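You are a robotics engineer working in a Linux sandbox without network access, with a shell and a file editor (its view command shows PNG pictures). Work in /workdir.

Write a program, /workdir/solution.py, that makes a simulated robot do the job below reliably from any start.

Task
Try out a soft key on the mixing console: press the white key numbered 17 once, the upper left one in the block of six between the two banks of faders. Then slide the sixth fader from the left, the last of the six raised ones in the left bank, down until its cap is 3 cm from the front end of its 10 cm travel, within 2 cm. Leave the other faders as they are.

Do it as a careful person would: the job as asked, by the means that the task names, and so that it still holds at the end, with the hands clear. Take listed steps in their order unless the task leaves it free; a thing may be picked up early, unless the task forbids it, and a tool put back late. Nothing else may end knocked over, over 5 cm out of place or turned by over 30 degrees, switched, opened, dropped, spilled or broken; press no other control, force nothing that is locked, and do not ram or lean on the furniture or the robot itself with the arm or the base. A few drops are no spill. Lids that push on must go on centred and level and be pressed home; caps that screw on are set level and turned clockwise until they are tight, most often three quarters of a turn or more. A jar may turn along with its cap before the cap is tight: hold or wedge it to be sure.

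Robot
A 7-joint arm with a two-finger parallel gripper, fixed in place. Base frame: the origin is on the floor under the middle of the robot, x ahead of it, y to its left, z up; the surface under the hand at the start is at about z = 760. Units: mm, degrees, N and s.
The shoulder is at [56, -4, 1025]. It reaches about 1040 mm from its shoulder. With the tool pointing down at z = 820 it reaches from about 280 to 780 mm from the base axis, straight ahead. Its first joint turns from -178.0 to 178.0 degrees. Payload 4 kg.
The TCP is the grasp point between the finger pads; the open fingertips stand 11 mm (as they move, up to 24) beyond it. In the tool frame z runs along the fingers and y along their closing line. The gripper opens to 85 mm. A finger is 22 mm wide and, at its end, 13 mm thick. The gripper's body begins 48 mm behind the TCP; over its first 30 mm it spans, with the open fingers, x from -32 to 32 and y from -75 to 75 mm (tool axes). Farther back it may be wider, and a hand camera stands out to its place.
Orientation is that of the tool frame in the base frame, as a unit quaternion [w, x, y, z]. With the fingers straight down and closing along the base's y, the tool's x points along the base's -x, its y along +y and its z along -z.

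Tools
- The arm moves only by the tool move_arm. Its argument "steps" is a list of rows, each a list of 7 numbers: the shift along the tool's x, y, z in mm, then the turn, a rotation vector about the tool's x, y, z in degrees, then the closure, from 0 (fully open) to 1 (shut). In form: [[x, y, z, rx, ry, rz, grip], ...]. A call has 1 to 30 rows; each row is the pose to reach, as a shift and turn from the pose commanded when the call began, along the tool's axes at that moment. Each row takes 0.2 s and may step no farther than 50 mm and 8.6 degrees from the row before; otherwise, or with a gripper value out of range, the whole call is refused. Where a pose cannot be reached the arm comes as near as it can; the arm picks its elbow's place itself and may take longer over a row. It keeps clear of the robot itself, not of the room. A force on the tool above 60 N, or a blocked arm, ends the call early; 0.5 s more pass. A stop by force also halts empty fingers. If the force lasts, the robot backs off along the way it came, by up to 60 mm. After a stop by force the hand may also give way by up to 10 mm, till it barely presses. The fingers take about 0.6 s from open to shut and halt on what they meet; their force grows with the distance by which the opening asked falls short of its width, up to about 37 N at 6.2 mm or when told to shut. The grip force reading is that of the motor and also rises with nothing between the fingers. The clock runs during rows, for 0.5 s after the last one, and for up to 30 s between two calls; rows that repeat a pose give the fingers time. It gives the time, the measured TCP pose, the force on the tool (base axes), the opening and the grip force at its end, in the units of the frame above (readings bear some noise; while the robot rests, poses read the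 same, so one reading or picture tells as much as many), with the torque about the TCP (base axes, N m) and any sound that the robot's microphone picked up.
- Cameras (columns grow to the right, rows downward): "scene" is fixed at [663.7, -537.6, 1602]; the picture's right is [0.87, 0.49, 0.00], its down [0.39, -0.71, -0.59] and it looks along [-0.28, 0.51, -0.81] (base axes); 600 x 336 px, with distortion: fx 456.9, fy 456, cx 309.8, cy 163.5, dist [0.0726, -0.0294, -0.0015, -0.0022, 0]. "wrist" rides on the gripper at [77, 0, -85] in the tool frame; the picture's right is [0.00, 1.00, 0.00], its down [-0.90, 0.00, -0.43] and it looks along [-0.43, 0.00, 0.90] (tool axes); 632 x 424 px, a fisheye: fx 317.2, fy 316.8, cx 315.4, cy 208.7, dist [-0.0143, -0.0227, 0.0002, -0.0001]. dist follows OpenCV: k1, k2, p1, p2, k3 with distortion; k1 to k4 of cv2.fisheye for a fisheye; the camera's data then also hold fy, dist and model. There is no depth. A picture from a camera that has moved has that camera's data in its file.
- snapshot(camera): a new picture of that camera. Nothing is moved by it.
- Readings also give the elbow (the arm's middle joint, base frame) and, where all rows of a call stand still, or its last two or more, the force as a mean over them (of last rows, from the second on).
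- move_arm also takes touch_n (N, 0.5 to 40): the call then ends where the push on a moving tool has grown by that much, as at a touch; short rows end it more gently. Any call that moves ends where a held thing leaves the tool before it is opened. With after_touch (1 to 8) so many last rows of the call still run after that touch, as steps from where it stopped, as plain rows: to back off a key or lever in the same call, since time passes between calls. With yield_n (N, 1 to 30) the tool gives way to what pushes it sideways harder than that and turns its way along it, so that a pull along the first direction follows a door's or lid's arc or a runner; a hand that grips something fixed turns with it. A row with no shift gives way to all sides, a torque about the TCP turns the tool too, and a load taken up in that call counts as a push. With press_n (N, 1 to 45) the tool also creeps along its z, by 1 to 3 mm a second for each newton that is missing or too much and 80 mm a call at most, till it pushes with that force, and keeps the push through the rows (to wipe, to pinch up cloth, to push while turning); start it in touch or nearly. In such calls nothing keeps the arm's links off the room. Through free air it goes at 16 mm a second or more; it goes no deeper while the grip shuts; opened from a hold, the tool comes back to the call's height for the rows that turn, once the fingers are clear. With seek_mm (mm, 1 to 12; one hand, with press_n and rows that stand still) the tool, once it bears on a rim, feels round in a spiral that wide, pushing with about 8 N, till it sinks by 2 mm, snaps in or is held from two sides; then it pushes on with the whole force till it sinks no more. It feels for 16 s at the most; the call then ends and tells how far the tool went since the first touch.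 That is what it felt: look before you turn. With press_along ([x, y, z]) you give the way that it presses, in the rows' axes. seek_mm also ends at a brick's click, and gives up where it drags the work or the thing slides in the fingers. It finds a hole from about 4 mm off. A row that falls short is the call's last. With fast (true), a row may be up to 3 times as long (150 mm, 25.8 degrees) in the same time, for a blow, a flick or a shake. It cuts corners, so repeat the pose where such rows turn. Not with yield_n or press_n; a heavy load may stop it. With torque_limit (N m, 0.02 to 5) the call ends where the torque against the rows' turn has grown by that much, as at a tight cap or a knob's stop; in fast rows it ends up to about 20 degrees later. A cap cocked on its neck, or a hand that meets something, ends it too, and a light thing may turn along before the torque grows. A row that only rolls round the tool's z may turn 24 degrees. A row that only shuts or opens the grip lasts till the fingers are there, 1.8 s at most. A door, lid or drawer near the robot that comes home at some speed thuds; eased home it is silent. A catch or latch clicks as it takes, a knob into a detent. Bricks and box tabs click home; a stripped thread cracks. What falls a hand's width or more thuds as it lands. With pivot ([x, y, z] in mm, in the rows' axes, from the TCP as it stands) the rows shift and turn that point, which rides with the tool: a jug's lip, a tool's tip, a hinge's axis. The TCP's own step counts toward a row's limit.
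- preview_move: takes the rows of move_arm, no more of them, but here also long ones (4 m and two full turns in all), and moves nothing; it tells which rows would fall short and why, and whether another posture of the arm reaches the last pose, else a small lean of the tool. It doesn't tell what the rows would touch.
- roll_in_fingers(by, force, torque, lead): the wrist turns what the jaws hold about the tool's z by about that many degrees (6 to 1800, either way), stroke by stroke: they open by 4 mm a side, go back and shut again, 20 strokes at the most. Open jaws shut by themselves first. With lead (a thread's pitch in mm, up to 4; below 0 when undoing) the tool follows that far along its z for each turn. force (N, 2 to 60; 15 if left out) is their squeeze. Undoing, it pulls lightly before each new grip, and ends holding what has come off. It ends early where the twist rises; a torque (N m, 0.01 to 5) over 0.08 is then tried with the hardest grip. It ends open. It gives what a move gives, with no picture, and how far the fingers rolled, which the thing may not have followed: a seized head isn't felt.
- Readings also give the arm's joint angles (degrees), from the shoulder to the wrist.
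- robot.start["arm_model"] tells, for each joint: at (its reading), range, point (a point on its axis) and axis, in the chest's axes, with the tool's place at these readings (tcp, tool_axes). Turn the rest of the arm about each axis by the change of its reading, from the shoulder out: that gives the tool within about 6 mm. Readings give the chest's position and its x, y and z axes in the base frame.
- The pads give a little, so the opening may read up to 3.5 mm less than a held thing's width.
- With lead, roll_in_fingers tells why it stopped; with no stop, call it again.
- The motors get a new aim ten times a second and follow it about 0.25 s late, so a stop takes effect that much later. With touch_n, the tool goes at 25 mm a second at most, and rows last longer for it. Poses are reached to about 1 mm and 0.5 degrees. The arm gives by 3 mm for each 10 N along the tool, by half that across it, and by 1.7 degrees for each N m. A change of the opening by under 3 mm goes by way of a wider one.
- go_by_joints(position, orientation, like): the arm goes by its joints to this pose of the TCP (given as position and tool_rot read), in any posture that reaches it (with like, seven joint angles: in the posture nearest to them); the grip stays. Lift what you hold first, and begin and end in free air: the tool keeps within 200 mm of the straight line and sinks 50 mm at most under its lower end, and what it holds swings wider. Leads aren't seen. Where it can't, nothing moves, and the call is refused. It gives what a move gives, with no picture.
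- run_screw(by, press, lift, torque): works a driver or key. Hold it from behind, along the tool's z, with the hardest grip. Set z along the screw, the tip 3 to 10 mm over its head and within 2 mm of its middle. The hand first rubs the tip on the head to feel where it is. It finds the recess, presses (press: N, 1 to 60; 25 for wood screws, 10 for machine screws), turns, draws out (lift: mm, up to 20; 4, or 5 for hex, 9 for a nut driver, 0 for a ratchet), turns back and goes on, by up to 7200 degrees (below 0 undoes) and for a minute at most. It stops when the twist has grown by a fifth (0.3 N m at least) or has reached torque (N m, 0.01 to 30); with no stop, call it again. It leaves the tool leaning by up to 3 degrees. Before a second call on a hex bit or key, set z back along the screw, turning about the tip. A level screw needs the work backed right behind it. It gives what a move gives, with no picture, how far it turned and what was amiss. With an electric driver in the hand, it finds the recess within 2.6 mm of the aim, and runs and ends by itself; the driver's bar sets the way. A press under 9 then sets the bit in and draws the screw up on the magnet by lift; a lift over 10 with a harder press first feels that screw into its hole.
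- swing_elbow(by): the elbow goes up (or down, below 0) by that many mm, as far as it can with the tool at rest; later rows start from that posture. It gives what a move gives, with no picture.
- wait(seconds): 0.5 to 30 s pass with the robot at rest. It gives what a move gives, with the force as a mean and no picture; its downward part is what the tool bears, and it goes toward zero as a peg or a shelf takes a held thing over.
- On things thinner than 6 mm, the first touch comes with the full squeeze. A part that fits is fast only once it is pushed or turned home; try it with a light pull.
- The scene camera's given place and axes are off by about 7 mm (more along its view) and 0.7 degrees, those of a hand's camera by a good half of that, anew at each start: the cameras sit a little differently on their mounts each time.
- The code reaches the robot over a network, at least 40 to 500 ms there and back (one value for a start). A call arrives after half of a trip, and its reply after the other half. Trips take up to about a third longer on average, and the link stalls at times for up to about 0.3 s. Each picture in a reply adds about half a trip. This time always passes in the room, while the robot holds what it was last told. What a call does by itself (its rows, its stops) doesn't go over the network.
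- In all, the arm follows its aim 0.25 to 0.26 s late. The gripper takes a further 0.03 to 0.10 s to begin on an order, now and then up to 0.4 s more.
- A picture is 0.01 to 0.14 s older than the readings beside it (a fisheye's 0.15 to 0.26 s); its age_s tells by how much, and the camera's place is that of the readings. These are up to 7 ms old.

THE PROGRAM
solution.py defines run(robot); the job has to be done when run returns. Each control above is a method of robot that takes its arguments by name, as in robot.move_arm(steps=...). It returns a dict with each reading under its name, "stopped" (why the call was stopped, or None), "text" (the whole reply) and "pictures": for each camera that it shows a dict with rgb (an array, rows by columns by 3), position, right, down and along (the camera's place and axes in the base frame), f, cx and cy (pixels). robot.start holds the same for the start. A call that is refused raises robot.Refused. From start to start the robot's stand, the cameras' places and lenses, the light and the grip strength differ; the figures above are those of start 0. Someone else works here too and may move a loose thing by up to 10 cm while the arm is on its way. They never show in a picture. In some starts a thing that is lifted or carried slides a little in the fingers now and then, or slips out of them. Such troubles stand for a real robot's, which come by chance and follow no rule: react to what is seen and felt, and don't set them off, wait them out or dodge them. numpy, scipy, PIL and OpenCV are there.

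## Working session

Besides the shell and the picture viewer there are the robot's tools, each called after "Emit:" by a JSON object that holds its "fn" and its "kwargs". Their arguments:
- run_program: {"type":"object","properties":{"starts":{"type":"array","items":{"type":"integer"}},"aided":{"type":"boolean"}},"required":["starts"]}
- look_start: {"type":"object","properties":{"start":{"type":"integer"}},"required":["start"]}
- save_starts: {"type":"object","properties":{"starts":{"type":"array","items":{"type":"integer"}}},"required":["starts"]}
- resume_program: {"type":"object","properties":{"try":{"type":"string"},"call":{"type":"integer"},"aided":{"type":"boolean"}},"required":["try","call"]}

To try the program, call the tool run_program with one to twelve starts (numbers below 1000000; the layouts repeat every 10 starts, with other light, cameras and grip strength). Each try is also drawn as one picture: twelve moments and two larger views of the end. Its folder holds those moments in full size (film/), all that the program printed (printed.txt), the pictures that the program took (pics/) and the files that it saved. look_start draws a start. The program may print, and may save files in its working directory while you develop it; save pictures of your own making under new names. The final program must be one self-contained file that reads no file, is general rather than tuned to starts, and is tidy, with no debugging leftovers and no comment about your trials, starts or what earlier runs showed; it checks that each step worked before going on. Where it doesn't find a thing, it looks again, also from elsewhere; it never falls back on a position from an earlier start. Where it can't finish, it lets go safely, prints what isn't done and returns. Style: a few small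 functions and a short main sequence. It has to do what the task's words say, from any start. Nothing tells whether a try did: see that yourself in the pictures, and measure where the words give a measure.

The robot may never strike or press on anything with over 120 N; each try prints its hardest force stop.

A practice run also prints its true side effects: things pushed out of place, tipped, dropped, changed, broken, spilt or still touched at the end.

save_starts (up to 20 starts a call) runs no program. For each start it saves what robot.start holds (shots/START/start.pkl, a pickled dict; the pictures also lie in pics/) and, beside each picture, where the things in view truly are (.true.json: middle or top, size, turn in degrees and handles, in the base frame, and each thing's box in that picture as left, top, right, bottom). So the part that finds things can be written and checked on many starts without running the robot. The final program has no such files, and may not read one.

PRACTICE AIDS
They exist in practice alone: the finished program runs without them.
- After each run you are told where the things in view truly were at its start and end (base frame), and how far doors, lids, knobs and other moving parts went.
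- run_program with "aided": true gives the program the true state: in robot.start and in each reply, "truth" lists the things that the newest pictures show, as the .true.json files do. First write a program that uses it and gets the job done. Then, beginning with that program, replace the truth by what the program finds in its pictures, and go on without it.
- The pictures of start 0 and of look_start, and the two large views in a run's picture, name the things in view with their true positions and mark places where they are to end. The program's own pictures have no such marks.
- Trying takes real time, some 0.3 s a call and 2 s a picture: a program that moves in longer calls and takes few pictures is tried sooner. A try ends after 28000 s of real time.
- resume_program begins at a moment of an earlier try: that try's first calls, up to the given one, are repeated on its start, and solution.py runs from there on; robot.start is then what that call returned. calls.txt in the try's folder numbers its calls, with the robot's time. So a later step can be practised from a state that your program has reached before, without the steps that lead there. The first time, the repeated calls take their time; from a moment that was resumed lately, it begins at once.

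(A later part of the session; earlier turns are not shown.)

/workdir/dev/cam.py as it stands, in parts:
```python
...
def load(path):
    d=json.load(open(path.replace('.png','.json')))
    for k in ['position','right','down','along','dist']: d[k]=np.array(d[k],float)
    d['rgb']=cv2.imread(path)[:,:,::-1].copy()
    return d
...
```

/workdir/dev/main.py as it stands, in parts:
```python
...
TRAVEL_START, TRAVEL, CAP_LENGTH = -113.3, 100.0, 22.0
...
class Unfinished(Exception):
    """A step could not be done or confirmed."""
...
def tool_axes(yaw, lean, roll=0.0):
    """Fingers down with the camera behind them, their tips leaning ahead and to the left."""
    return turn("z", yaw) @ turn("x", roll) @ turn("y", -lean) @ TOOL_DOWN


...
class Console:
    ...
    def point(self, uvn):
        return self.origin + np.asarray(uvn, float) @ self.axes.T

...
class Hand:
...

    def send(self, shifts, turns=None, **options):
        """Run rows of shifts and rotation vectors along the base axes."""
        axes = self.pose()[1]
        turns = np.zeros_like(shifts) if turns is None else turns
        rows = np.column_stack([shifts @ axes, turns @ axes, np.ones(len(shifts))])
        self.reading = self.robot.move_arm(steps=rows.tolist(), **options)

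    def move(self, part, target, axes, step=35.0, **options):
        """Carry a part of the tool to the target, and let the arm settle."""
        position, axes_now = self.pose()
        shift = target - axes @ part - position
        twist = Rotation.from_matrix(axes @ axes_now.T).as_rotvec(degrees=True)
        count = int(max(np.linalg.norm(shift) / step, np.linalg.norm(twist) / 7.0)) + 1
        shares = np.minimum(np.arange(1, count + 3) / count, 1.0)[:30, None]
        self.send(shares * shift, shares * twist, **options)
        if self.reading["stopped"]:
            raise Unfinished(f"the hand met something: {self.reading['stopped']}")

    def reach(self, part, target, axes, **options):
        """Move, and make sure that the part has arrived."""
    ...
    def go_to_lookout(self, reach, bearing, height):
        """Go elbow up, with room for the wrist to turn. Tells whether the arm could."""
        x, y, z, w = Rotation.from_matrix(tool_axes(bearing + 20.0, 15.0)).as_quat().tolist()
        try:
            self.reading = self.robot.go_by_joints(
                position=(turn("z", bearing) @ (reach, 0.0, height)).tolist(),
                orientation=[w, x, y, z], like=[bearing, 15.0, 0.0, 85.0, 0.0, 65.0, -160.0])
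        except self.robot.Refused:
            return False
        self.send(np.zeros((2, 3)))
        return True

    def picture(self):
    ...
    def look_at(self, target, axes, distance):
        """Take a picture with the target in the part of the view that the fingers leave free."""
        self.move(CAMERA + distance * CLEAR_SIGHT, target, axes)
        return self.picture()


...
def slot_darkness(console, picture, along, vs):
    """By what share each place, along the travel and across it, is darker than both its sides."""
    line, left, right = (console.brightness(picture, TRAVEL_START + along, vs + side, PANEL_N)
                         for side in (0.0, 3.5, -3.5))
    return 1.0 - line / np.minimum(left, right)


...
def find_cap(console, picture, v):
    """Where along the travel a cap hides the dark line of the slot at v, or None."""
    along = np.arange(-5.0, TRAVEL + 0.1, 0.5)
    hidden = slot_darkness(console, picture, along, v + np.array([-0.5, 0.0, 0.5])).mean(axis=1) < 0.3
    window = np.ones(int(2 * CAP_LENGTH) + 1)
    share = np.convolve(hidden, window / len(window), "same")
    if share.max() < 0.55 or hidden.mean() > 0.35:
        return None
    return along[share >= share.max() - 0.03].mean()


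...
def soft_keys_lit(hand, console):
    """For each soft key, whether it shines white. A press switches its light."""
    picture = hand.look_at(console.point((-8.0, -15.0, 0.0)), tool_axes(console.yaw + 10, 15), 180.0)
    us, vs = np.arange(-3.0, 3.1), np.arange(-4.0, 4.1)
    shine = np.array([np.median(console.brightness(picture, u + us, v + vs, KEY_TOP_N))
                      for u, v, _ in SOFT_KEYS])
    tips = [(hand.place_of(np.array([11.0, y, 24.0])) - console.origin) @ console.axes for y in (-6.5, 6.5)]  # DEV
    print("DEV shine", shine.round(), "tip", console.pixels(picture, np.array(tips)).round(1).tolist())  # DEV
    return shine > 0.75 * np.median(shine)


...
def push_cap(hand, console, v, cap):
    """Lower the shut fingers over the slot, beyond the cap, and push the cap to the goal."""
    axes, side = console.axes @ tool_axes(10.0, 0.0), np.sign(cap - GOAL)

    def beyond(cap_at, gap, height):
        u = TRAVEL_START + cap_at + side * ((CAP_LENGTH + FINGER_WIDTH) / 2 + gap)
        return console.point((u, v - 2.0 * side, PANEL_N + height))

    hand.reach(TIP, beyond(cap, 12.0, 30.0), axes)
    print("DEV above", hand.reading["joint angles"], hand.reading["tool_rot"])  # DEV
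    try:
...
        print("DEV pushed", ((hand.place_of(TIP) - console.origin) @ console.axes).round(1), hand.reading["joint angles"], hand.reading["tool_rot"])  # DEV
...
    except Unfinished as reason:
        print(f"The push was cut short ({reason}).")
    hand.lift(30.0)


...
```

Emit:
{"fn": "run_program", "kwargs": {"starts": [105,107,112,123,138,140]}}

```text
start 105: the program ran to its end; ended at 65 s after 27 calls; force stops 0; side effects: none; picture: runs/016_start105/film.png
truly, at the start (base frame, mm): soft seventeen key middle [679.0, -162.0, 845.0], slid to -0.0 (shut 0.0, open 2.0); strip six fader middle [636.0, 32.0, 847.0], slid to 70.5 (shut 0.0, open 100.0); strip one fader middle [632.0, 163.0, 847.0], slid to 66.0 (shut 0.0, open 100.0); strip two fader middle [626.0, 136.0, 847.0], slid to 60.0 (shut 0.0, open 100.0); screen stylus middle [560.0, 330.0, 764.0], turned -84.0 degrees; strip three fader middle [638.0, 110.0, 847.0], slid to 72.0 (shut 0.0, open 100.0)
truly, at the end (base frame, mm): soft seventeen key middle [679.0, -162.0, 845.0], slid to -0.0 (shut 0.0, open 2.0); strip six fader middle [593.0, 32.0, 844.0], slid to 27.7 (shut 0.0, open 100.0); strip five fader middle [636.0, 58.0, 847.0], slid to 70.5 (shut 0.0, open 100.0); strip four fader middle [635.0, 84.0, 847.0], slid to 69.0 (shut 0.0, open 100.0); strip six solo key middle [713.0, 32.0, 849.0], slid to -0.0 (shut 0.0, open 2.0); strip five solo key middle [713.0, 58.0, 849.0], slid to -0.0 (shut 0.0, open 2.0); strip seven solo key middle [713.0, 5.0, 849.0], slid to -0.0 (shut 0.0, open 2.0); strip six select key middle [731.0, 32.0, 854.0], slid to -0.0 (shut 0.0, open 2.0); strip five select key middle [731.0, 58.0, 854.0], slid to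 -0.0 (shut 0.0, open 2.0); strip three fader middle [638.0, 110.0, 847.0], slid to 72.0 (shut 0.0, open 100.0); strip four solo key middle [713.0, 84.0, 849.0], slid to -0.0 (shut 0.0, open 2.0); strip seven select key middle [731.0, 5.0, 854.0], slid to -0.0 (shut 0.0, open 2.0); strip four select key middle [731.0, 84.0, 854.0], slid to -0.0 (shut 0.0, open 2.0); strip six mute key middle [752.0, 32.0, 859.0], slid to -0.0 (shut 0.0, open 2.0); strip eight solo key middle [713.0, -21.0, 849.0], slid to -0.0 (shut 0.0, open 2.0); strip five mute key middle [752.0, 58.0, 859.0], slid to -0.0 (shut 0.0, open 2.0)
truly, parts that move: soft seventeen key slides from 0 (shut) to 2 (open) mm: -0 at the start, -0 to -0 on the way, -0 at the end; strip six fader slides from 0 (shut) to 100 (open) mm: 70.5 at the start, 27.7 to 70.5 on the way, 27.7 at the end; strip one fader slides from 0 (shut) to 100 (open) mm: 66 at the start, 66 to 66 on the way, 66 at the end; strip two fader slides from 0 (shut) to 100 (open) mm: 60 at the start, 60 to 60 on the way, 60 at the end; strip three fader slides from 0 (shut) to 100 (open) mm: 72 at the start, 72 to 72 on the way, 72 at the end; strip twelve fader slides from 0 (shut) to 100 (open) mm: -0 at the start, -0 to -0 on the way, -0 at the end; strip eleven fader slides from 0 (shut) to 100 (open) mm: -0 at the start, -0 to -0 on the way, -0 at the end; strip ten fader slides from 0 (shut) to 100 (open) mm: -0 at the start, -0 to -0 on the way, -0 at the end
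DEV [ 677.9 -161.4  844.9] -0.13 [-3.7  0.5 -5.8 -0.3 -0.3 -0.2] 0.12 3 [-12.0, 47.4, 13.6, 46.7, -9.9, 86.6, -142.9]
DEV shine [223. 224. 223. 223. 222. 223.] tip [[309.0, 237.2], [339.8, 237.3]]
DEV hover [ 1.3 -0.8 11.6] [-20.9, 43.5, 4.7, 77.2, -29.2, 49.0, -140.8]
DEV clicks 1 None
DEV shine [ 99. 224. 223. 224. 223. 223.] tip [[309.0, 236.9], [339.8, 237.0]]
DEV fader 193.2 73.0
DEV above [10.0, 45.1, 14.6, 67.4, -11.4, 65.2, -165.6] [0.032, -0.085, 0.996, -0.003]
DEV pushed [-60.5 190.9   4.5] [10.9, 40.1, 13.6, 83.1, -11.0, 54.0, -164.6] [0.035, -0.086, 0.996, -0.002]
DEV fader 193.1 28.5
Done: key 17 pressed once, fader 6 at 28 mm.

start 107: the program ran to its end; ended at 52 s after 28 calls; force stops 0; side effects: none; picture: runs/016_start107/film.png
truly, at the start (base frame, mm): soft seventeen key middle [679.0, -112.0, 845.0], slid to -0.0 (shut 0.0, open 2.0); strip six fader middle [636.0, 82.0, 847.0], slid to 70.5 (shut 0.0, open 100.0); strip twelve fader middle [566.0, -76.0, 842.0], slid to -0.0 (shut 0.0, open 100.0); strip eleven fader middle [566.0, -49.0, 842.0], slid to -0.0 (shut 0.0, open 100.0); strip ten fader middle [566.0, -23.0, 842.0], slid to -0.0 (shut 0.0, open 100.0); strip nine fader middle [566.0, 3.0, 842.0], slid to -0.0 (shut 0.0, open 100.0); right layer d key middle [564.0, -163.0, 836.0], slid to -0.0 (shut 0.0, open 2.0); strip eight fader middle [566.0, 29.0, 842.0], slid to -0.0 (shut 0.0, open 100.0); strip thirteen fader middle [566.0, -198.0, 842.0], slid to -0.0 (shut 0.0, open 100.0); right layer c key middle [583.0, -163.0, 838.0], slid to -0.0 (shut 0.0, open 2.0); right layer b key middle [602.0, -163.0, 839.0], slid to -0.0 (shut 0.0, open 2.0); strip seven fader middle [566.0, 55.0, 842.0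], slid to -0.0 (shut 0.0, open 100.0); strip fourteen fader middle [566.0, -224.0, 842.0], slid to -0.0 (shut 0.0, open 100.0); right layer a key middle [621.0, -163.0, 840.0], slid to -0.0 (shut 0.0, open 2.0); strip fifteen fader middle [566.0, -251.0, 842.0], slid to -0.0 (shut 0.0, open 100.0); soft eighteen key middle [664.0, -112.0, 843.0], slid to -0.0 (shut 0.0, open 2.0)
truly, at the end (base frame, mm): soft seventeen key middle [679.0, -112.0, 845.0], slid to -0.0 (shut 0.0, open 2.0); strip six fader middle [596.0, 82.0, 844.0], slid to 30.0 (shut 0.0, open 100.0); strip five fader middle [636.0, 108.0, 847.0], slid to 70.5 (shut 0.0, open 100.0); strip four fader middle [635.0, 134.0, 847.0], slid to 69.0 (shut 0.0, open 100.0); strip six solo key middle [713.0, 82.0, 849.0], slid to -0.0 (shut 0.0, open 2.0); strip five solo key middle [713.0, 108.0, 849.0], slid to -0.0 (shut 0.0, open 2.0); strip seven solo key middle [713.0, 55.0, 849.0], slid to -0.0 (shut 0.0, open 2.0); strip six select key middle [731.0, 82.0, 854.0], slid to -0.0 (shut 0.0, open 2.0); strip five select key middle [731.0, 108.0, 854.0], slid to -0.0 (shut 0.0, open 2.0); strip three fader middle [638.0, 160.0, 847.0], slid to 72.0 (shut 0.0, open 100.0); strip four solo key middle [713.0, 134.0, 849.0], slid to -0.0 (shut 0.0, open 2.0); strip seven select key middle [731.0, 55.0, 854.0], slid to -0.0 (shut 0.0, open 2.0); strip four select key middle [731.0, 134.0, 854.0], slid to -0.0 (shut 0.0, open 2.0); strip six mute key middle [752.0, 82.0, 859.0], slid to -0.0 (shut 0.0, open 2.0); strip eight solo key middle [713.0, 29.0, 849.0], slid to -0.0 (shut 0.0, open 2.0); strip five mute key middle [752.0, 108.0, 859.0], slid to -0.0 (shut 0.0, open 2.0)
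truly, parts that move: soft seventeen key slides from 0 (shut) to 2 (open) mm: -0 at the start, -0 to -0 on the way, -0 at the end; strip six fader slides from 0 (shut) to 100 (open) mm: 70.5 at the start, 30 to 70.5 on the way, 30 at the end; strip twelve fader slides from 0 (shut) to 100 (open) mm: -0 at the start, -0 to -0 on the way, -0 at the end; strip eleven fader slides from 0 (shut) to 100 (open) mm: -0 at the start, -0 to -0 on the way, -0 at the end; strip ten fader slides from 0 (shut) to 100 (open) mm: -0 at the start, -0 to -0 on the way, -0 at the end; strip nine fader slides from 0 (shut) to 100 (open) mm: -0 at the start, -0 to -0 on the way, -0 at the end; right layer d key slides from 0 (shut) to 2 (open) mm: -0 at the start, -0 to -0 on the way, -0 at the end; strip eight fader slides from 0 (shut) to 100 (open) mm: -0 at the start, -0 to -0 on the way, -0 at the end
DEV [ 677.9 -112.2  845.2] -0.1 [ 0.3  2.1  0.5 -0.2  0.3  0.3] 0.12 3 [-8.4, 45.7, 10.6, 49.5, -7.3, 85.4, -148.5]
DEV shine [189. 188. 189. 188. 189. 188.] tip [[299.0, 235.1], [331.6, 235.0]]
DEV hover [-0.1 -0.7 12.3] [-17.8, 41.1, 1.6, 81.8, -26.5, 44.3, -146.3]
DEV clicks 1 None
DEV shine [ 89. 203. 204. 203. 204. 203.] tip [[298.1, 234.4], [330.6, 234.3]]
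DEV fader 193.6 73.75
DEV above [15.0, 45.7, 15.4, 66.5, -11.8, 65.3, -169.8] [0.034, -0.088, 0.996, -0.002]
DEV pushed [-58.3 193.2   5.2] [21.9, 41.7, 23.2, 81.7, -17.6, 55.9, -165.6] [0.036, -0.083, 0.996, -0.007]
DEV fader 193.4 31.0
Done: key 17 pressed once, fader 6 at 31 mm.

start 112: the program ran to its end; ended at 40 s after 27 calls; force stops 0; side effects: none; picture: runs/016_start112/film.png
truly, at the start (base frame, mm): soft seventeen key middle [679.0, -162.0, 845.0], slid to -0.0 (shut 0.0, open 2.0); strip six fader middle [636.0, 32.0, 847.0], slid to 70.5 (shut 0.0, open 100.0); strip fourteen fader middle [566.0, -274.0, 842.0], slid to -0.0 (shut 0.0, open 100.0); strip fifteen fader middle [566.0, -301.0, 842.0], slid to -0.0 (shut 0.0, open 100.0); strip thirteen fader middle [566.0, -248.0, 842.0], slid to -0.0 (shut 0.0, open 100.0); strip sixteen fader middle [566.0, -327.0, 842.0], slid to -0.0 (shut 0.0, open 100.0); strip seventeen fader middle [566.0, -353.0, 842.0], slid to -0.0 (shut 0.0, open 100.0); right layer d key middle [564.0, -213.0, 836.0], slid to -0.0 (shut 0.0, open 2.0); strip eighteen fader middle [566.0, -379.0, 842.0], slid to -0.0 (shut 0.0, open 100.0); strip nineteen fader middle [566.0, -405.0, 842.0], slid to -0.0 (shut 0.0, open 100.0); right layer c key middle [583.0, -213.0, 838.0], slid to -0.0 (shut 0.0, open 2.0); strip twenty fader middle [566.0, -432.0, 842.0], slid to -0.0 (shut 0.0, open 100.0)
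truly, at the end (base frame, mm): soft seventeen key middle [679.0, -162.0, 845.0], slid to -0.0 (shut 0.0, open 2.0); strip six fader middle [593.0, 32.0, 844.0], slid to 27.5 (shut 0.0, open 100.0); strip five fader middle [636.0, 58.0, 847.0], slid to 70.5 (shut 0.0, open 100.0); strip four fader middle [635.0, 84.0, 847.0], slid to 69.0 (shut 0.0, open 100.0); strip six solo key middle [713.0, 32.0, 849.0], slid to -0.0 (shut 0.0, open 2.0); strip five solo key middle [713.0, 58.0, 849.0], slid to -0.0 (shut 0.0, open 2.0); strip seven solo key middle [713.0, 5.0, 849.0], slid to -0.0 (shut 0.0, open 2.0); strip six select key middle [731.0, 32.0, 854.0], slid to -0.0 (shut 0.0, open 2.0); strip three fader middle [638.0, 110.0, 847.0], slid to 72.0 (shut 0.0, open 100.0); strip five select key middle [731.0, 58.0, 854.0], slid to -0.0 (shut 0.0, open 2.0); strip four solo key middle [713.0, 84.0, 849.0], slid to -0.0 (shut 0.0, open 2.0); strip seven select key middle [731.0, 5.0, 854.0], slid to -0.0 (shut 0.0, open 2.0); strip four select key middle [731.0, 84.0, 854.0], slid to -0.0 (shut 0.0, open 2.0); strip six mute key middle [752.0, 32.0, 859.0], slid to -0.0 (shut 0.0, open 2.0); strip eight solo key middle [713.0, -21.0, 849.0], slid to -0.0 (shut 0.0, open 2.0); strip seven mute key middle [752.0, 5.0, 859.0], slid to -0.0 (shut 0.0, open 2.0)
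truly, parts that move: soft seventeen key slides from 0 (shut) to 2 (open) mm: -0 at the start, -0 to -0 on the way, -0 at the end; strip six fader slides from 0 (shut) to 100 (open) mm: 70.5 at the start, 27.5 to 70.5 on the way, 27.5 at the end; strip fourteen fader slides from 0 (shut) to 100 (open) mm: -0 at the start, -0 to -0 on the way, -0 at the end; strip fifteen fader slides from 0 (shut) to 100 (open) mm: -0 at the start, -0 to -0 on the way, -0 at the end; strip thirteen fader slides from 0 (shut) to 100 (open) mm: -0 at the start, -0 to -0 on the way, -0 at the end; strip sixteen fader slides from 0 (shut) to 100 (open) mm: -0 at the start, -0 to -0 on the way, -0 at the end; strip seventeen fader slides from 0 (shut) to 100 (open) mm: -0 at the start, -0 to -0 on the way, -0 at the end; right layer d key slides from 0 (shut) to 2 (open) mm: -0 at the start, -0 to -0 on the way, -0 at the end
DEV [ 677.7 -161.3  845.5] 0.13 [-3.6 -0.1 -5.2  0.1  0.4 -0. ] 0.19 3 [-14.2, 47.5, 8.0, 45.5, -5.9, 87.2, -145.4]
DEV shine [205. 206. 205. 206. 205. 206.] tip [[305.0, 241.3], [336.1, 241.3]]
DEV hover [-0.2  0.8 11.8] [-24.3, 43.2, -1.5, 77.8, -24.1, 47.1, -143.9]
DEV clicks 1 None
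DEV shine [ 88. 204. 203. 204. 203. 204.] tip [[305.6, 240.4], [336.6, 240.4]]
DEV fader 193.2 74.0
DEV above [6.3, 44.7, 7.3, 67.7, -5.4, 64.0, -168.4] [0.034, -0.093, 0.995, -0.005]
DEV pushed [-59.8 192.5   5.7] [11.3, 40.2, 14.3, 82.6, -11.5, 54.8, -164.0] [0.033, -0.088, 0.996, 0.0]
DEV fader 193.3 29.5
Done: key 17 pressed once, fader 6 at 30 mm.

start 123: the program ran to its end; ended at 40 s after 27 calls; force stops 0; side effects: none; picture: runs/016_start123/film.png
truly, at the start (base frame, mm): soft seventeen key middle [679.0, -212.0, 845.0], slid to -0.0 (shut 0.0, open 2.0); strip six fader middle [636.0, -18.0, 847.0], slid to 70.5 (shut 0.0, open 100.0); strip twelve fader middle [566.0, -176.0, 842.0], slid to -0.0 (shut 0.0, open 100.0); strip eleven fader middle [566.0, -149.0, 842.0], slid to -0.0 (shut 0.0, open 100.0); right layer d key middle [564.0, -263.0, 836.0], slid to -0.0 (shut 0.0, open 2.0); strip thirteen fader middle [566.0, -298.0, 842.0], slid to -0.0 (shut 0.0, open 100.0); strip ten fader middle [566.0, -123.0, 842.0], slid to -0.0 (shut 0.0, open 100.0); right layer c key middle [583.0, -263.0, 838.0], slid to -0.0 (shut 0.0, open 2.0); strip fourteen fader middle [566.0, -324.0, 842.0], slid to -0.0 (shut 0.0, open 100.0); strip nine fader middle [566.0, -97.0, 842.0], slid to -0.0 (shut 0.0, open 100.0); right layer b key middle [602.0, -263.0, 839.0], slid to -0.0 (shut 0.0, open 2.0); strip fifteen fader middle [566.0, -351.0, 842.0], slid to -0.0 (shut 0.0, open 100.0); strip eight fader middle [566.0, -71.0, 842.0], slid to -0.0 (shut 0.0, open 100.0); right layer a key middle [621.0, -263.0, 840.0], slid to -0.0 (shut 0.0, open 2.0); strip sixteen fader middle [566.0, -377.0, 842.0], slid to -0.0 (shut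 0.0, open 100.0); strip seven fader middle [566.0, -45.0, 842.0], slid to -0.0 (shut 0.0, open 100.0)
truly, at the end (base frame, mm): soft seventeen key middle [679.0, -212.0, 845.0], slid to -0.0 (shut 0.0, open 2.0); strip six fader middle [595.0, -18.0, 844.0], slid to 29.5 (shut 0.0, open 100.0); strip five fader middle [636.0, 8.0, 847.0], slid to 70.5 (shut 0.0, open 100.0); strip four fader middle [635.0, 34.0, 847.0], slid to 69.0 (shut 0.0, open 100.0); strip six solo key middle [713.0, -18.0, 849.0], slid to -0.0 (shut 0.0, open 2.0); strip five solo key middle [713.0, 8.0, 849.0], slid to -0.0 (shut 0.0, open 2.0); strip seven solo key middle [713.0, -45.0, 849.0], slid to -0.0 (shut 0.0, open 2.0); strip six select key middle [731.0, -18.0, 854.0], slid to -0.0 (shut 0.0, open 2.0); strip three fader middle [638.0, 60.0, 847.0], slid to 72.0 (shut 0.0, open 100.0); strip five select key middle [731.0, 8.0, 854.0], slid to -0.0 (shut 0.0, open 2.0); strip four solo key middle [713.0, 34.0, 849.0], slid to -0.0 (shut 0.0, open 2.0); strip seven select key middle [731.0, -45.0, 854.0], slid to -0.0 (shut 0.0, open 2.0); strip four select key middle [731.0, 34.0, 854.0], slid to -0.0 (shut 0.0, open 2.0); strip six mute key middle [752.0, -18.0, 859.0], slid to -0.0 (shut 0.0, open 2.0); strip eight solo key middle [713.0, -71.0, 849.0], slid to -0.0 (shut 0.0, open 2.0); strip five mute key middle [752.0, 8.0, 859.0], slid to -0.0 (shut 0.0, open 2.0)
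truly, parts that move: soft seventeen key slides from 0 (shut) to 2 (open) mm: -0 at the start, -0 to -0 on the way, -0 at the end; strip six fader slides from 0 (shut) to 100 (open) mm: 70.5 at the start, 29.5 to 70.5 on the way, 29.5 at the end; strip twelve fader slides from 0 (shut) to 100 (open) mm: -0 at the start, -0 to -0 on the way, -0 at the end; strip eleven fader slides from 0 (shut) to 100 (open) mm: -0 at the start, -0 to -0 on the way, -0 at the end; right layer d key slides from 0 (shut) to 2 (open) mm: -0 at the start, -0 to -0 on the way, -0 at the end; strip thirteen fader slides from 0 (shut) to 100 (open) mm: -0 at the start, -0 to -0 on the way, -0 at the end; strip ten fader slides from 0 (shut) to 100 (open) mm: -0 at the start, -0 to -0 on the way, -0 at the end; right layer c key slides from 0 (shut) to 2 (open) mm: -0 at the start, -0 to -0 on the way, -0 at the end
DEV [ 677.5 -211.2  845. ] -0.06 [-6.3 -3.4  9.4 -0.1  0.  -0.1] 0.12 3 [-15.2, 50.2, 19.5, 39.5, -14.9, 91.9, -137.9]
DEV shine [208. 208. 210. 210. 211. 211.] tip [[313.2, 251.0], [347.9, 250.8]]
DEV hover [-0.4  0.3 12.6] [-21.9, 45.8, 11.5, 72.6, -34.6, 54.6, -134.6]
DEV clicks 1 None
DEV shine [ 93. 212. 214. 214. 215. 216.] tip [[312.3, 251.8], [347.0, 251.7]]
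DEV fader 193.3 73.75
DEV above [7.8, 45.4, 20.3, 67.9, -16.3, 65.3, -157.2] [0.034, -0.088, 0.996, -0.002]
DEV pushed [-58.3 191.7   5.4] [8.8, 40.6, 19.1, 83.0, -15.7, 54.9, -156.2] [0.035, -0.083, 0.996, -0.002]
DEV fader 193.2 30.5
Done: key 17 pressed once, fader 6 at 30 mm.

start 138: the program ran to its end; ended at 58 s after 27 calls; force stops 0; side effects: none; picture: runs/016_start138/film.png
truly, at the start (base frame, mm): soft seventeen key middle [679.0, -162.0, 845.0], slid to -0.0 (shut 0.0, open 2.0); strip six fader middle [636.0, 32.0, 847.0], slid to 70.5 (shut 0.0, open 100.0); strip seven fader middle [566.0, 5.0, 842.0], slid to -0.0 (shut 0.0, open 100.0); strip eight fader middle [566.0, -21.0, 842.0], slid to -0.0 (shut 0.0, open 100.0); strip nine fader middle [566.0, -47.0, 842.0], slid to -0.0 (shut 0.0, open 100.0); strip ten fader middle [566.0, -73.0, 842.0], slid to -0.0 (shut 0.0, open 100.0); strip eleven fader middle [566.0, -99.0, 842.0], slid to -0.0 (shut 0.0, open 100.0); strip twelve fader middle [566.0, -126.0, 842.0], slid to -0.0 (shut 0.0, open 100.0); strip five fader middle [636.0, 58.0, 847.0], slid to 70.5 (shut 0.0, open 100.0); strip four fader middle [635.0, 84.0, 847.0], slid to 69.0 (shut 0.0, open 100.0); strip two fader middle [626.0, 136.0, 847.0], slid to 60.0 (shut 0.0, open 100.0); strip three fader middle [638.0, 110.0, 847.0], slid to 72.0 (shut 0.0, open 100.0); left layer c key middle [583.0, 208.0, 838.0], slid to -0.0 (shut 0.0, open 2.0); strip one fader middle [632.0, 163.0, 847.0], slid to 66.0 (shut 0.0, open 100.0)
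truly, at the end (base frame, mm): soft seventeen key middle [679.0, -162.0, 845.0], slid to -0.0 (shut 0.0, open 2.0); strip six fader middle [597.0, 32.0, 845.0], slid to 31.6 (shut 0.0, open 100.0); strip five fader middle [636.0, 58.0, 847.0], slid to 70.5 (shut 0.0, open 100.0); strip four fader middle [635.0, 84.0, 847.0], slid to 69.0 (shut 0.0, open 100.0); strip six solo key middle [713.0, 32.0, 849.0], slid to -0.0 (shut 0.0, open 2.0); strip five solo key middle [713.0, 58.0, 849.0], slid to -0.0 (shut 0.0, open 2.0); strip six select key middle [731.0, 32.0, 854.0], slid to -0.0 (shut 0.0, open 2.0); strip seven solo key middle [713.0, 5.0, 849.0], slid to -0.0 (shut 0.0, open 2.0); strip five select key middle [731.0, 58.0, 854.0], slid to -0.0 (shut 0.0, open 2.0); strip three fader middle [638.0, 110.0, 847.0], slid to 72.0 (shut 0.0, open 100.0); strip four solo key middle [713.0, 84.0, 849.0], slid to -0.0 (shut 0.0, open 2.0); strip seven select key middle [731.0, 5.0, 854.0], slid to -0.0 (shut 0.0, open 2.0); strip four select key middle [731.0, 84.0, 854.0], slid to -0.0 (shut 0.0, open 2.0); strip six mute key middle [752.0, 32.0, 859.0], slid to -0.0 (shut 0.0, open 2.0); strip eight solo key middle [713.0, -21.0, 849.0], slid to -0.0 (shut 0.0, open 2.0); strip five mute key middle [752.0, 58.0, 859.0], slid to -0.0 (shut 0.0, open 2.0)
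truly, parts that move: soft seventeen key slides from 0 (shut) to 2 (open) mm: -0 at the start, -0 to -0 on the way, -0 at the end; strip six fader slides from 0 (shut) to 100 (open) mm: 70.5 at the start, 31.6 to 70.5 on the way, 31.6 at the end; strip seven fader slides from 0 (shut) to 100 (open) mm: -0 at the start, -0 to -0 on the way, -0 at the end; strip eight fader slides from 0 (shut) to 100 (open) mm: -0 at the start, -0 to -0 on the way, -0 at the end; strip nine fader slides from 0 (shut) to 100 (open) mm: -0 at the start, -0 to -0 on the way, -0 at the end; strip ten fader slides from 0 (shut) to 100 (open) mm: -0 at the start, -0 to -0 on the way, -0 at the end; strip eleven fader slides from 0 (shut) to 100 (open) mm: -0 at the start, -0 to -0 on the way, -0 at the end; strip twelve fader slides from 0 (shut) to 100 (open) mm: -0 at the start, -0 to -0 on the way, -0 at the end
DEV [ 679.7 -160.7  845.2] -0.18 [-1.7 -1.1  4.6 -0.   0.   0.1] 0.16 3 [-12.0, 47.1, 13.9, 46.1, -10.5, 87.4, -143.1]
DEV shine [229. 228. 228. 228. 228. 227.] tip [[301.6, 241.8], [335.4, 241.7]]
DEV hover [ 0.5  0.4 12.1] [-21.1, 43.3, 4.0, 77.5, -28.8, 48.4, -141.0]
DEV clicks 1 None
DEV shine [ 98. 220. 220. 219. 219. 218.] tip [[300.3, 242.5], [334.2, 242.4]]
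DEV fader 193.3 73.75
DEV above [9.7, 45.2, 14.1, 66.9, -10.8, 65.3, -165.7] [0.034, -0.088, 0.996, -0.004]
DEV pushed [-58.7 191.7   4.9] [11.4, 40.6, 14.4, 82.1, -11.6, 54.6, -164.9] [0.035, -0.083, 0.996, -0.001]
DEV fader 193.3 32.25
Done: key 17 pressed once, fader 6 at 32 mm.

start 140: the program ran to its end; ended at 46 s after 27 calls; force stops 0; side effects: none; picture: runs/016_start140/film.png
truly, at the start (base frame, mm): soft seventeen key middle [679.0, -211.0, 845.0], slid to -0.0 (shut 0.0, open 2.0); strip six fader middle [636.0, -18.0, 847.0], slid to 70.5 (shut 0.0, open 100.0); strip seven fader middle [566.0, -44.0, 842.0], slid to -0.0 (shut 0.0, open 100.0); strip eight fader middle [566.0, -71.0, 842.0], slid to -0.0 (shut 0.0, open 100.0); strip nine fader middle [566.0, -97.0, 842.0], slid to -0.0 (shut 0.0, open 100.0); strip ten fader middle [566.0, -123.0, 842.0], slid to -0.0 (shut 0.0, open 100.0); strip eleven fader middle [566.0, -149.0, 842.0], slid to -0.0 (shut 0.0, open 100.0); strip twelve fader middle [566.0, -175.0, 842.0], slid to -0.0 (shut 0.0, open 100.0); strip five fader middle [636.0, 8.0, 847.0], slid to 70.5 (shut 0.0, open 100.0); strip four fader middle [635.0, 34.0, 847.0], slid to 69.0 (shut 0.0, open 100.0); strip two fader middle [626.0, 87.0, 847.0], slid to 60.0 (shut 0.0, open 100.0); strip three fader middle [638.0, 60.0, 847.0], slid to 72.0 (shut 0.0, open 100.0); left layer d key middle [564.0, 158.0, 836.0], slid to -0.0 (shut 0.0, open 2.0); left layer c key middle [583.0, 158.0, 838.0], slid to -0.0 (shut 0.0, open 2.0); strip one fader middle [632.0, 113.0, 847.0], slid to 66.0 (shut 0.0, open 100.0); left layer b key middle [602.0, 158.0, 839.0], slid to -0.0 (shut 0.0, open 2.0)
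truly, at the end (base frame, mm): soft seventeen key middle [679.0, -211.0, 845.0], slid to -0.0 (shut 0.0, open 2.0); strip six fader middle [594.0, -18.0, 844.0], slid to 27.7 (shut 0.0, open 100.0); strip five fader middle [636.0, 8.0, 847.0], slid to 70.5 (shut 0.0, open 100.0); strip four fader middle [635.0, 34.0, 847.0], slid to 69.0 (shut 0.0, open 100.0); strip six solo key middle [713.0, -18.0, 849.0], slid to -0.0 (shut 0.0, open 2.0); strip five solo key middle [713.0, 8.0, 849.0], slid to -0.0 (shut 0.0, open 2.0); strip seven solo key middle [713.0, -44.0, 849.0], slid to -0.0 (shut 0.0, open 2.0); strip six select key middle [731.0, -18.0, 854.0], slid to -0.0 (shut 0.0, open 2.0); strip five select key middle [731.0, 8.0, 854.0], slid to -0.0 (shut 0.0, open 2.0); strip three fader middle [638.0, 60.0, 847.0], slid to 72.0 (shut 0.0, open 100.0); strip four solo key middle [713.0, 34.0, 849.0], slid to -0.0 (shut 0.0, open 2.0); strip seven select key middle [731.0, -44.0, 854.0], slid to -0.0 (shut 0.0, open 2.0); strip four select key middle [731.0, 34.0, 854.0], slid to -0.0 (shut 0.0, open 2.0); strip eight solo key middle [713.0, -71.0, 849.0], slid to -0.0 (shut 0.0, open 2.0); strip six mute key middle [752.0, -18.0, 859.0], slid to -0.0 (shut 0.0, open 2.0); strip five mute key middle [752.0, 8.0, 859.0], slid to -0.0 (shut 0.0, open 2.0)
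truly, parts that move: soft seventeen key slides from 0 (shut) to 2 (open) mm: -0 at the start, -0 to -0 on the way, -0 at the end; strip six fader slides from 0 (shut) to 100 (open) mm: 70.5 at the start, 27.7 to 70.5 on the way, 27.7 at the end; strip seven fader slides from 0 (shut) to 100 (open) mm: -0 at the start, -0 to -0 on the way, -0 at the end; strip eight fader slides from 0 (shut) to 100 (open) mm: -0 at the start, -0 to -0 on the way, -0 at the end; strip nine fader slides from 0 (shut) to 100 (open) mm: -0 at the start, -0 to -0 on the way, -0 at the end; strip ten fader slides from 0 (shut) to 100 (open) mm: -0 at the start, -0 to -0 on the way, -0 at the end; strip eleven fader slides from 0 (shut) to 100 (open) mm: -0 at the start, -0 to -0 on the way, -0 at the end; strip twelve fader slides from 0 (shut) to 100 (open) mm: -0 at the start, -0 to -0 on the way, -0 at the end
DEV [ 678.3 -212.6  844.4] 0.03 [-2.3  0.6 -2.8  0.2  0.3  0.2] 0.12 3 [-16.6, 50.8, 14.9, 39.6, -11.3, 90.3, -139.0]
DEV shine [246. 247. 246. 247. 246. 247.] tip [[304.5, 240.0], [336.1, 239.9]]
DEV hover [-0.2  0.2 11.3] [-26.1, 46.1, 4.2, 72.0, -29.2, 52.9, -137.3]
DEV clicks 1 None
DEV shine [ 96. 217. 216. 217. 216. 217.] tip [[305.1, 240.5], [336.7, 240.4]]
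DEV fader 193.4 74.0
DEV above [5.0, 45.0, 14.3, 67.7, -11.4, 64.7, -160.2] [0.034, -0.09, 0.995, -0.004]
DEV pushed [-60.1 192.6   5.1] [5.3, 40.1, 12.9, 83.1, -10.5, 54.0, -159.4] [0.034, -0.089, 0.995, -0.004]
DEV fader 192.9 29.0
Done: key 17 pressed once, fader 6 at 29 mm.
```

Emit:
{"fn": "save_starts", "kwargs": {"starts": [20,21,22,23,24,25,26,27,28,29,30,31,32,33,34,35,36,37,38,39]}}

```text
shots/20: start.pkl, pics/000_scene.true.json, pics/000_wrist.true.json
shots/21: start.pkl, pics/000_scene.true.json, pics/000_wrist.true.json
shots/22: start.pkl, pics/000_scene.true.json, pics/000_wrist.true.json
shots/23: start.pkl, pics/000_scene.true.json, pics/000_wrist.true.json
shots/24: start.pkl, pics/000_scene.true.json, pics/000_wrist.true.json
shots/25: start.pkl, pics/000_scene.true.json, pics/000_wrist.true.json
shots/26: start.pkl, pics/000_scene.true.json, pics/000_wrist.true.json
shots/27: start.pkl, pics/000_scene.true.json, pics/000_wrist.true.json
shots/28: start.pkl, pics/000_scene.true.json, pics/000_wrist.true.json
shots/29: start.pkl, pics/000_scene.true.json, pics/000_wrist.true.json
shots/30: start.pkl, pics/000_scene.true.json, pics/000_wrist.true.json
shots/31: start.pkl, pics/000_scene.true.json, pics/000_wrist.true.json
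shots/32: start.pkl, pics/000_scene.true.json, pics/000_wrist.true.json
shots/33: start.pkl, pics/000_scene.true.json, pics/000_wrist.true.json
shots/34: start.pkl, pics/000_scene.true.json, pics/000_wrist.true.json
shots/35: start.pkl, pics/000_scene.true.json, pics/000_wrist.true.json
shots/36: start.pkl, pics/000_scene.true.json, pics/000_wrist.true.json
shots/37: start.pkl, pics/000_scene.true.json, pics/000_wrist.true.json
shots/38: start.pkl, pics/000_scene.true.json, pics/000_wrist.true.json
shots/39: start.pkl, pics/000_scene.true.json, pics/000_wrist.true.json
```

```bash
cd /workdir && python3 - <<'EOF'
import pickle,glob,numpy as np
for i in range(40):
    d=pickle.load(open(f'shots/{i}/start.pkl','rb'))
    print(i,d['position'],d['tool_rot'],d['joint angles'][-1], round(float(d['pictures']['wrist']['rgb'].mean())))
EOF
grep -h "go_by_joints" -r runs/016_*/calls.txt
```

```text
0 [269.3, -262.5, 1169.2] [0.0, 0.0, 1.0, 0.0] -128.2 113
1 [357.7, -289.0, 1099.8] [0.0, 0.0, 1.0, 0.0] -134.6 97
2 [364.1, -94.9, 1161.0] [0.0, 0.0, 1.0, 0.0] -162.4 101
3 [426.4, -172.5, 1138.3] [0.0, 0.0, 1.0, 0.0] -148.1 96
4 [318.4, -200.4, 1194.6] [0.0, 0.0, 1.0, 0.0] -140.3 95
5 [456.3, -106.6, 1096.8] [0.0, 0.0, 1.0, 0.0] -157.9 81
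6 [434.5, 29.3, 1116.7] [0.001, 0.0, 1.0, 0.0] 136.9 103
7 [378.5, -252.2, 1190.0] [0.0, 0.0, 1.0, 0.0] -139.5 88
8 [372.4, -52.8, 1191.2] [0.0, 0.0, 1.0, 0.0] -169.9 103
9 [458.6, -34.1, 1115.8] [0.0, 0.0, 1.0, 0.0] -138.2 91
10 [456.8, -50.7, 1126.5] [0.0, 0.0, 1.0, 0.0] -136.9 88
11 [339.6, 162.1, 1176.7] [0.0, 0.0, 1.0, 0.0] 149.5 105
12 [326.6, 187.0, 1188.0] [0.0, 0.0, 1.0, 0.0] 145.1 102
13 [438.1, -139.7, 1129.6] [0.0, 0.0, 1.0, 0.0] -152.8 79
14 [369.9, -69.7, 1177.8] [0.001, 0.0, 1.0, 0.0] -128.1 103
15 [345.1, -149.7, 1171.3] [0.0, 0.0, 1.0, 0.0] -151.8 83
16 [375.7, 23.1, 1176.9] [0.0, 0.0, 1.0, 0.0] 146.3 90
17 [373.4, 49.8, 1197.5] [0.001, 0.001, 1.0, 0.0] 141.8 99
18 [472.8, -74.7, 1098.9] [0.001, 0.001, 1.0, 0.0] -162.6 73
19 [456.7, -52.7, 1114.7] [0.0, 0.0, 1.0, 0.0] -163.0 104
20 [381.1, -257.3, 1147.2] [0.0, 0.0, 1.0, 0.0] -136.8 94
21 [332.9, -175.7, 1183.6] [0.0, 0.0, 1.0, 0.0] -145.8 116
22 [374.2, 37.4, 1190.1] [0.0, 0.0, 1.0, -0.001] 160.3 93
23 [490.9, 189.9, 1109.5] [0.001, 0.0, 1.0, 0.0] 156.5 95
24 [374.2, 42.0, 1139.2] [0.0, 0.0, 1.0, -0.001] 145.9 90
25 [266.7, -265.4, 1112.1] [0.0, 0.0, 1.0, 0.0] -127.7 89
26 [376.3, 15.2, 1128.4] [0.0, 0.001, 1.0, 0.0] 140.6 117
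27 [320.0, -329.9, 1099.5] [0.0, 0.0, 1.0, 0.0] -123.6 92
28 [341.1, 158.8, 1194.2] [0.0, 0.0, 1.0, 0.0] 150.7 97
29 [504.2, 203.3, 1108.7] [0.001, 0.0, 1.0, 0.001] 144.7 107
30 [370.7, 64.7, 1131.9] [0.0, 0.0, 1.0, 0.0] 135.2 101
31 [334.9, -171.8, 1198.8] [0.0, 0.0, 1.0, 0.0] -146.3 120
32 [445.3, -114.4, 1139.5] [0.0, 0.0, 1.0, 0.0] -156.1 100
33 [433.9, 24.4, 1122.3] [0.001, 0.001, 1.0, 0.0] 139.6 86
34 [361.0, -285.1, 1177.6] [0.0, 0.0, 1.0, 0.0] -134.1 92
35 [361.1, 106.6, 1175.9] [0.001, 0.001, 1.0, 0.0] 141.5 112
36 [390.4, -243.2, 1114.4] [0.0, 0.0, 1.0, 0.0] -136.5 94
37 [278.8, 252.0, 1188.4] [0.0, 0.0, 1.0, 0.0] 131.5 113
38 [417.1, 193.9, 1191.6] [0.0, 0.0, 1.0, 0.0] 147.0 108
39 [402.8, -221.8, 1165.6] [0.001, 0.0, 1.0, 0.001] -142.7 80
1 15.4 s go_by_joints
1 2.5 s go_by_joints
1 2.4 s go_by_joints
1 1.8 s go_by_joints
1 16.0 s go_by_joints
1 5.4 s go_by_joints
```

```bash
cd /workdir && python3 - <<'EOF'
s=open('dev/main.py').read()
old='''        if self.reading["stopped"]:
            raise Unfinished(f"the hand met something: {self.reading['stopped']}")

'''
new='''        self.check_free()

'''
assert old in s
s=s.replace(old,new)
old='''    def send(self, shifts'''
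new='''    def check_free(self):
        if self.reading["stopped"]:
            raise Unfinished(f"the hand met something: {self.reading['stopped']}")

    def send(self, shifts'''
s=s.replace(old,new)
old='''            return False
        self.send(np.zeros((2, 3)))
'''
new='''            return False
        self.check_free()
        self.send(np.zeros((2, 3)))
'''
assert old in s
s=s.replace(old,new)
old='''    along = np.arange(-5.0, TRAVEL + 0.1, 0.5)
    hidden = slot_darkness(console, picture, along, v + np.array([-0.5, 0.0, 0.5])).mean(axis=1) < 0.3
'''
new='''    along, vs = np.arange(-5.0, TRAVEL + 0.1, 0.5), v + np.array([-0.5, 0.0, 0.5])
    hidden = slot_darkness(console, picture, along, vs).mean(axis=1) < 0.3
'''
assert old in s
s=s.replace(old,new)
old='''    """Lower the shut fingers over the slot, beyond the cap, and push the cap to the goal."""
'''
new='''    """Lower the shut fingers over the slot, beyond the cap, and push the cap to the goal.

    The hand is turned a little, which keeps the wrist off the end of its range.
    """
'''
assert old in s
s=s.replace(old,new)
old='''    picture = hand.look_at(console.point((-8.0, -15.0, 0.0)), tool_axes(console.yaw + 10, 15), 180.0)
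'''
new='''    block = console.point((-8.0, -15.0, 0.0))
    picture = hand.look_at(block, tool_axes(console.yaw + 10.0, 15.0), 180.0)
'''
assert old in s
s=s.replace(old,new)
open('dev/main.py','w').write(s)
EOF
grep -v '# DEV' dev/main.py > solution.py && python3 -m pyflakes solution.py; python3 -c "import solution"; awk 'length>100' solution.py; wc -l solution.py; sed -n '255,400p' solution.py
```

```text
371 solution.py
            match = hand.go_to_lookout(reach, bearing, height) and find_console(hand.picture())
            if match:
                return match[0]
    raise Unfinished("the block of soft keys was not found")


def survey_console(hand, console):
    """Measure the console closely. Turning the hand between views reveals the mount's error."""
    poses = [(15, 28, 230), (95, 0, 190), (15, 0, 230), (20, 24, 270), (80, 8, 230), (10, 5, 270)]
    views = []
    for yaw, lean, distance in poses + poses:
        axes = tool_axes(console.yaw + yaw, lean)
        match = find_console(hand.look_at(console.point(KEYS_MIDDLE), axes, distance))
        if not match:
            continue
        views.append(match[1])
        console, error = fit_console(match[0], views)
        if error > 0.8:
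            console, views = match[0], [match[1]]
        rights = np.array([picture["right"] for picture, _, _ in views])
        if len(views) >= 3 and (rights @ rights.T).min() < 0.6:
            return console
    raise Unfinished("the console could not be measured well enough")


def soft_keys_lit(hand, console):
    """For each soft key, whether it shines white. A press switches its light."""
    block = console.point((-8.0, -15.0, 0.0))
    picture = hand.look_at(block, tool_axes(console.yaw + 10.0, 15.0), 180.0)
    us, vs = np.arange(-3.0, 3.1), np.arange(-4.0, 4.1)
    shine = np.array([np.median(console.brightness(picture, u + us, v + vs, KEY_TOP_N))
                      for u, v, _ in SOFT_KEYS])
    return shine > 0.75 * np.median(shine)


def press_key(hand, console):
    """Tap key 17 with one corner of the fingertips, and confirm it by the key's light.

    The stroke is even and the release quick, so that the key does not chatter. It aims past the
    key's short travel; the give of the arm turns that into a push of about 10 N.
    """
    axes, up = tool_axes(console.yaw, lean=20.0, roll=12.0), console.axes[:, 2]
    spot = console.point((-0.5, -0.5, KEY_TOP_N))
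    lit_before = soft_keys_lit(hand, console)
    for depth in (8.0, 11.0):
        hand.reach(TIP_CORNER, spot + 30.0 * up, axes)
        hand.reach(TIP_CORNER, spot + 12.0 * up, axes, step=5.0, touch_n=5.0)
        heights = [*np.linspace(12.0, -depth, 5)[1:], -depth, 4.0, 16.0, 28.0]
        hand.send(spot - hand.place_of(TIP_CORNER) + np.outer(heights, up))
        clicks = str(hand.reading.get("heard")).count("click")
        hand.lift(20.0)
        switched = soft_keys_lit(hand, console) != lit_before
        if switched[0] and not switched[1:].any() and clicks <= 1:
            return
        if clicks or switched.any():
            raise Unfinished(f"{clicks} clicks and the lights do not confirm one press of key 17")
    raise Unfinished("key 17 did not respond")


def read_fader(hand, console):
    """The v of the fader's slot and the place of its cap along the travel."""
    near = LEFT_SLOTS[FADER - 1]
    middle = console.point((TRAVEL_START + TRAVEL / 2, near, 0.0))
    for yaw, lean, distance in ((15, 5, 190), (30, 15, 210), (60, 0, 190)):
        picture = hand.look_at(middle, tool_axes(console.yaw + yaw, lean), distance)
        v = find_slot(console, picture, near)
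        cap = None if v is None else find_cap(console, picture, v)
        if cap is not None:
            return v, cap
    raise Unfinished("the fader's cap was not found")


def push_cap(hand, console, v, cap):
    """Lower the shut fingers over the slot, beyond the cap, and push the cap to the goal.

    The hand is turned a little, which keeps the wrist off the end of its range.
    """
    axes, side = console.axes @ tool_axes(10.0, 0.0), np.sign(cap - GOAL)

    def beyond(cap_at, gap, height):
        u = TRAVEL_START + cap_at + side * ((CAP_LENGTH + FINGER_WIDTH) / 2 + gap)
        return console.point((u, v - 2.0 * side, PANEL_N + height))

    hand.reach(TIP, beyond(cap, 12.0, 30.0), axes)
    try:
        hand.reach(TIP, beyond(cap, 12.0, 6.0), axes, step=4.0, touch_n=5.0)
        hand.move(TIP, beyond(GOAL, 2.0, 6.0), axes, step=4.0, touch_n=8.0)
        hand.move(TIP, beyond(GOAL, 7.0, 8.0), axes)
    except Unfinished as reason:
        print(f"The push was cut short ({reason}).")
    hand.lift(30.0)


def slide_fader(hand, console):
    """Push the fader's cap until it is seen at the goal; gives its place along the travel."""
    v, cap = read_fader(hand, console)
    for _ in range(3):
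        if abs(cap - GOAL) > 7.0:
            push_cap(hand, console, v, cap)
            v, cap = read_fader(hand, console)
    if abs(cap - GOAL) > 15.0:
        raise Unfinished(f"the cap stands at {cap:.0f} mm")
    return cap


def run(robot):
    hand = Hand(robot)
    to_do = ["press key 17 once", "slide fader 6 to 3 cm"]
    try:
        console = survey_console(hand, search_console(hand))
        press_key(hand, console)
        to_do.pop(0)
        cap = slide_fader(hand, console)
        print(f"Done: key 17 pressed once, fader 6 at {cap:.0f} mm.")
    except (Unfinished, robot.Refused) as reason:
        print(f"Not done: {', '.join(to_do)} ({reason}).")
    hand.lift(60.0)
python3.13: No module named pyflakes
```

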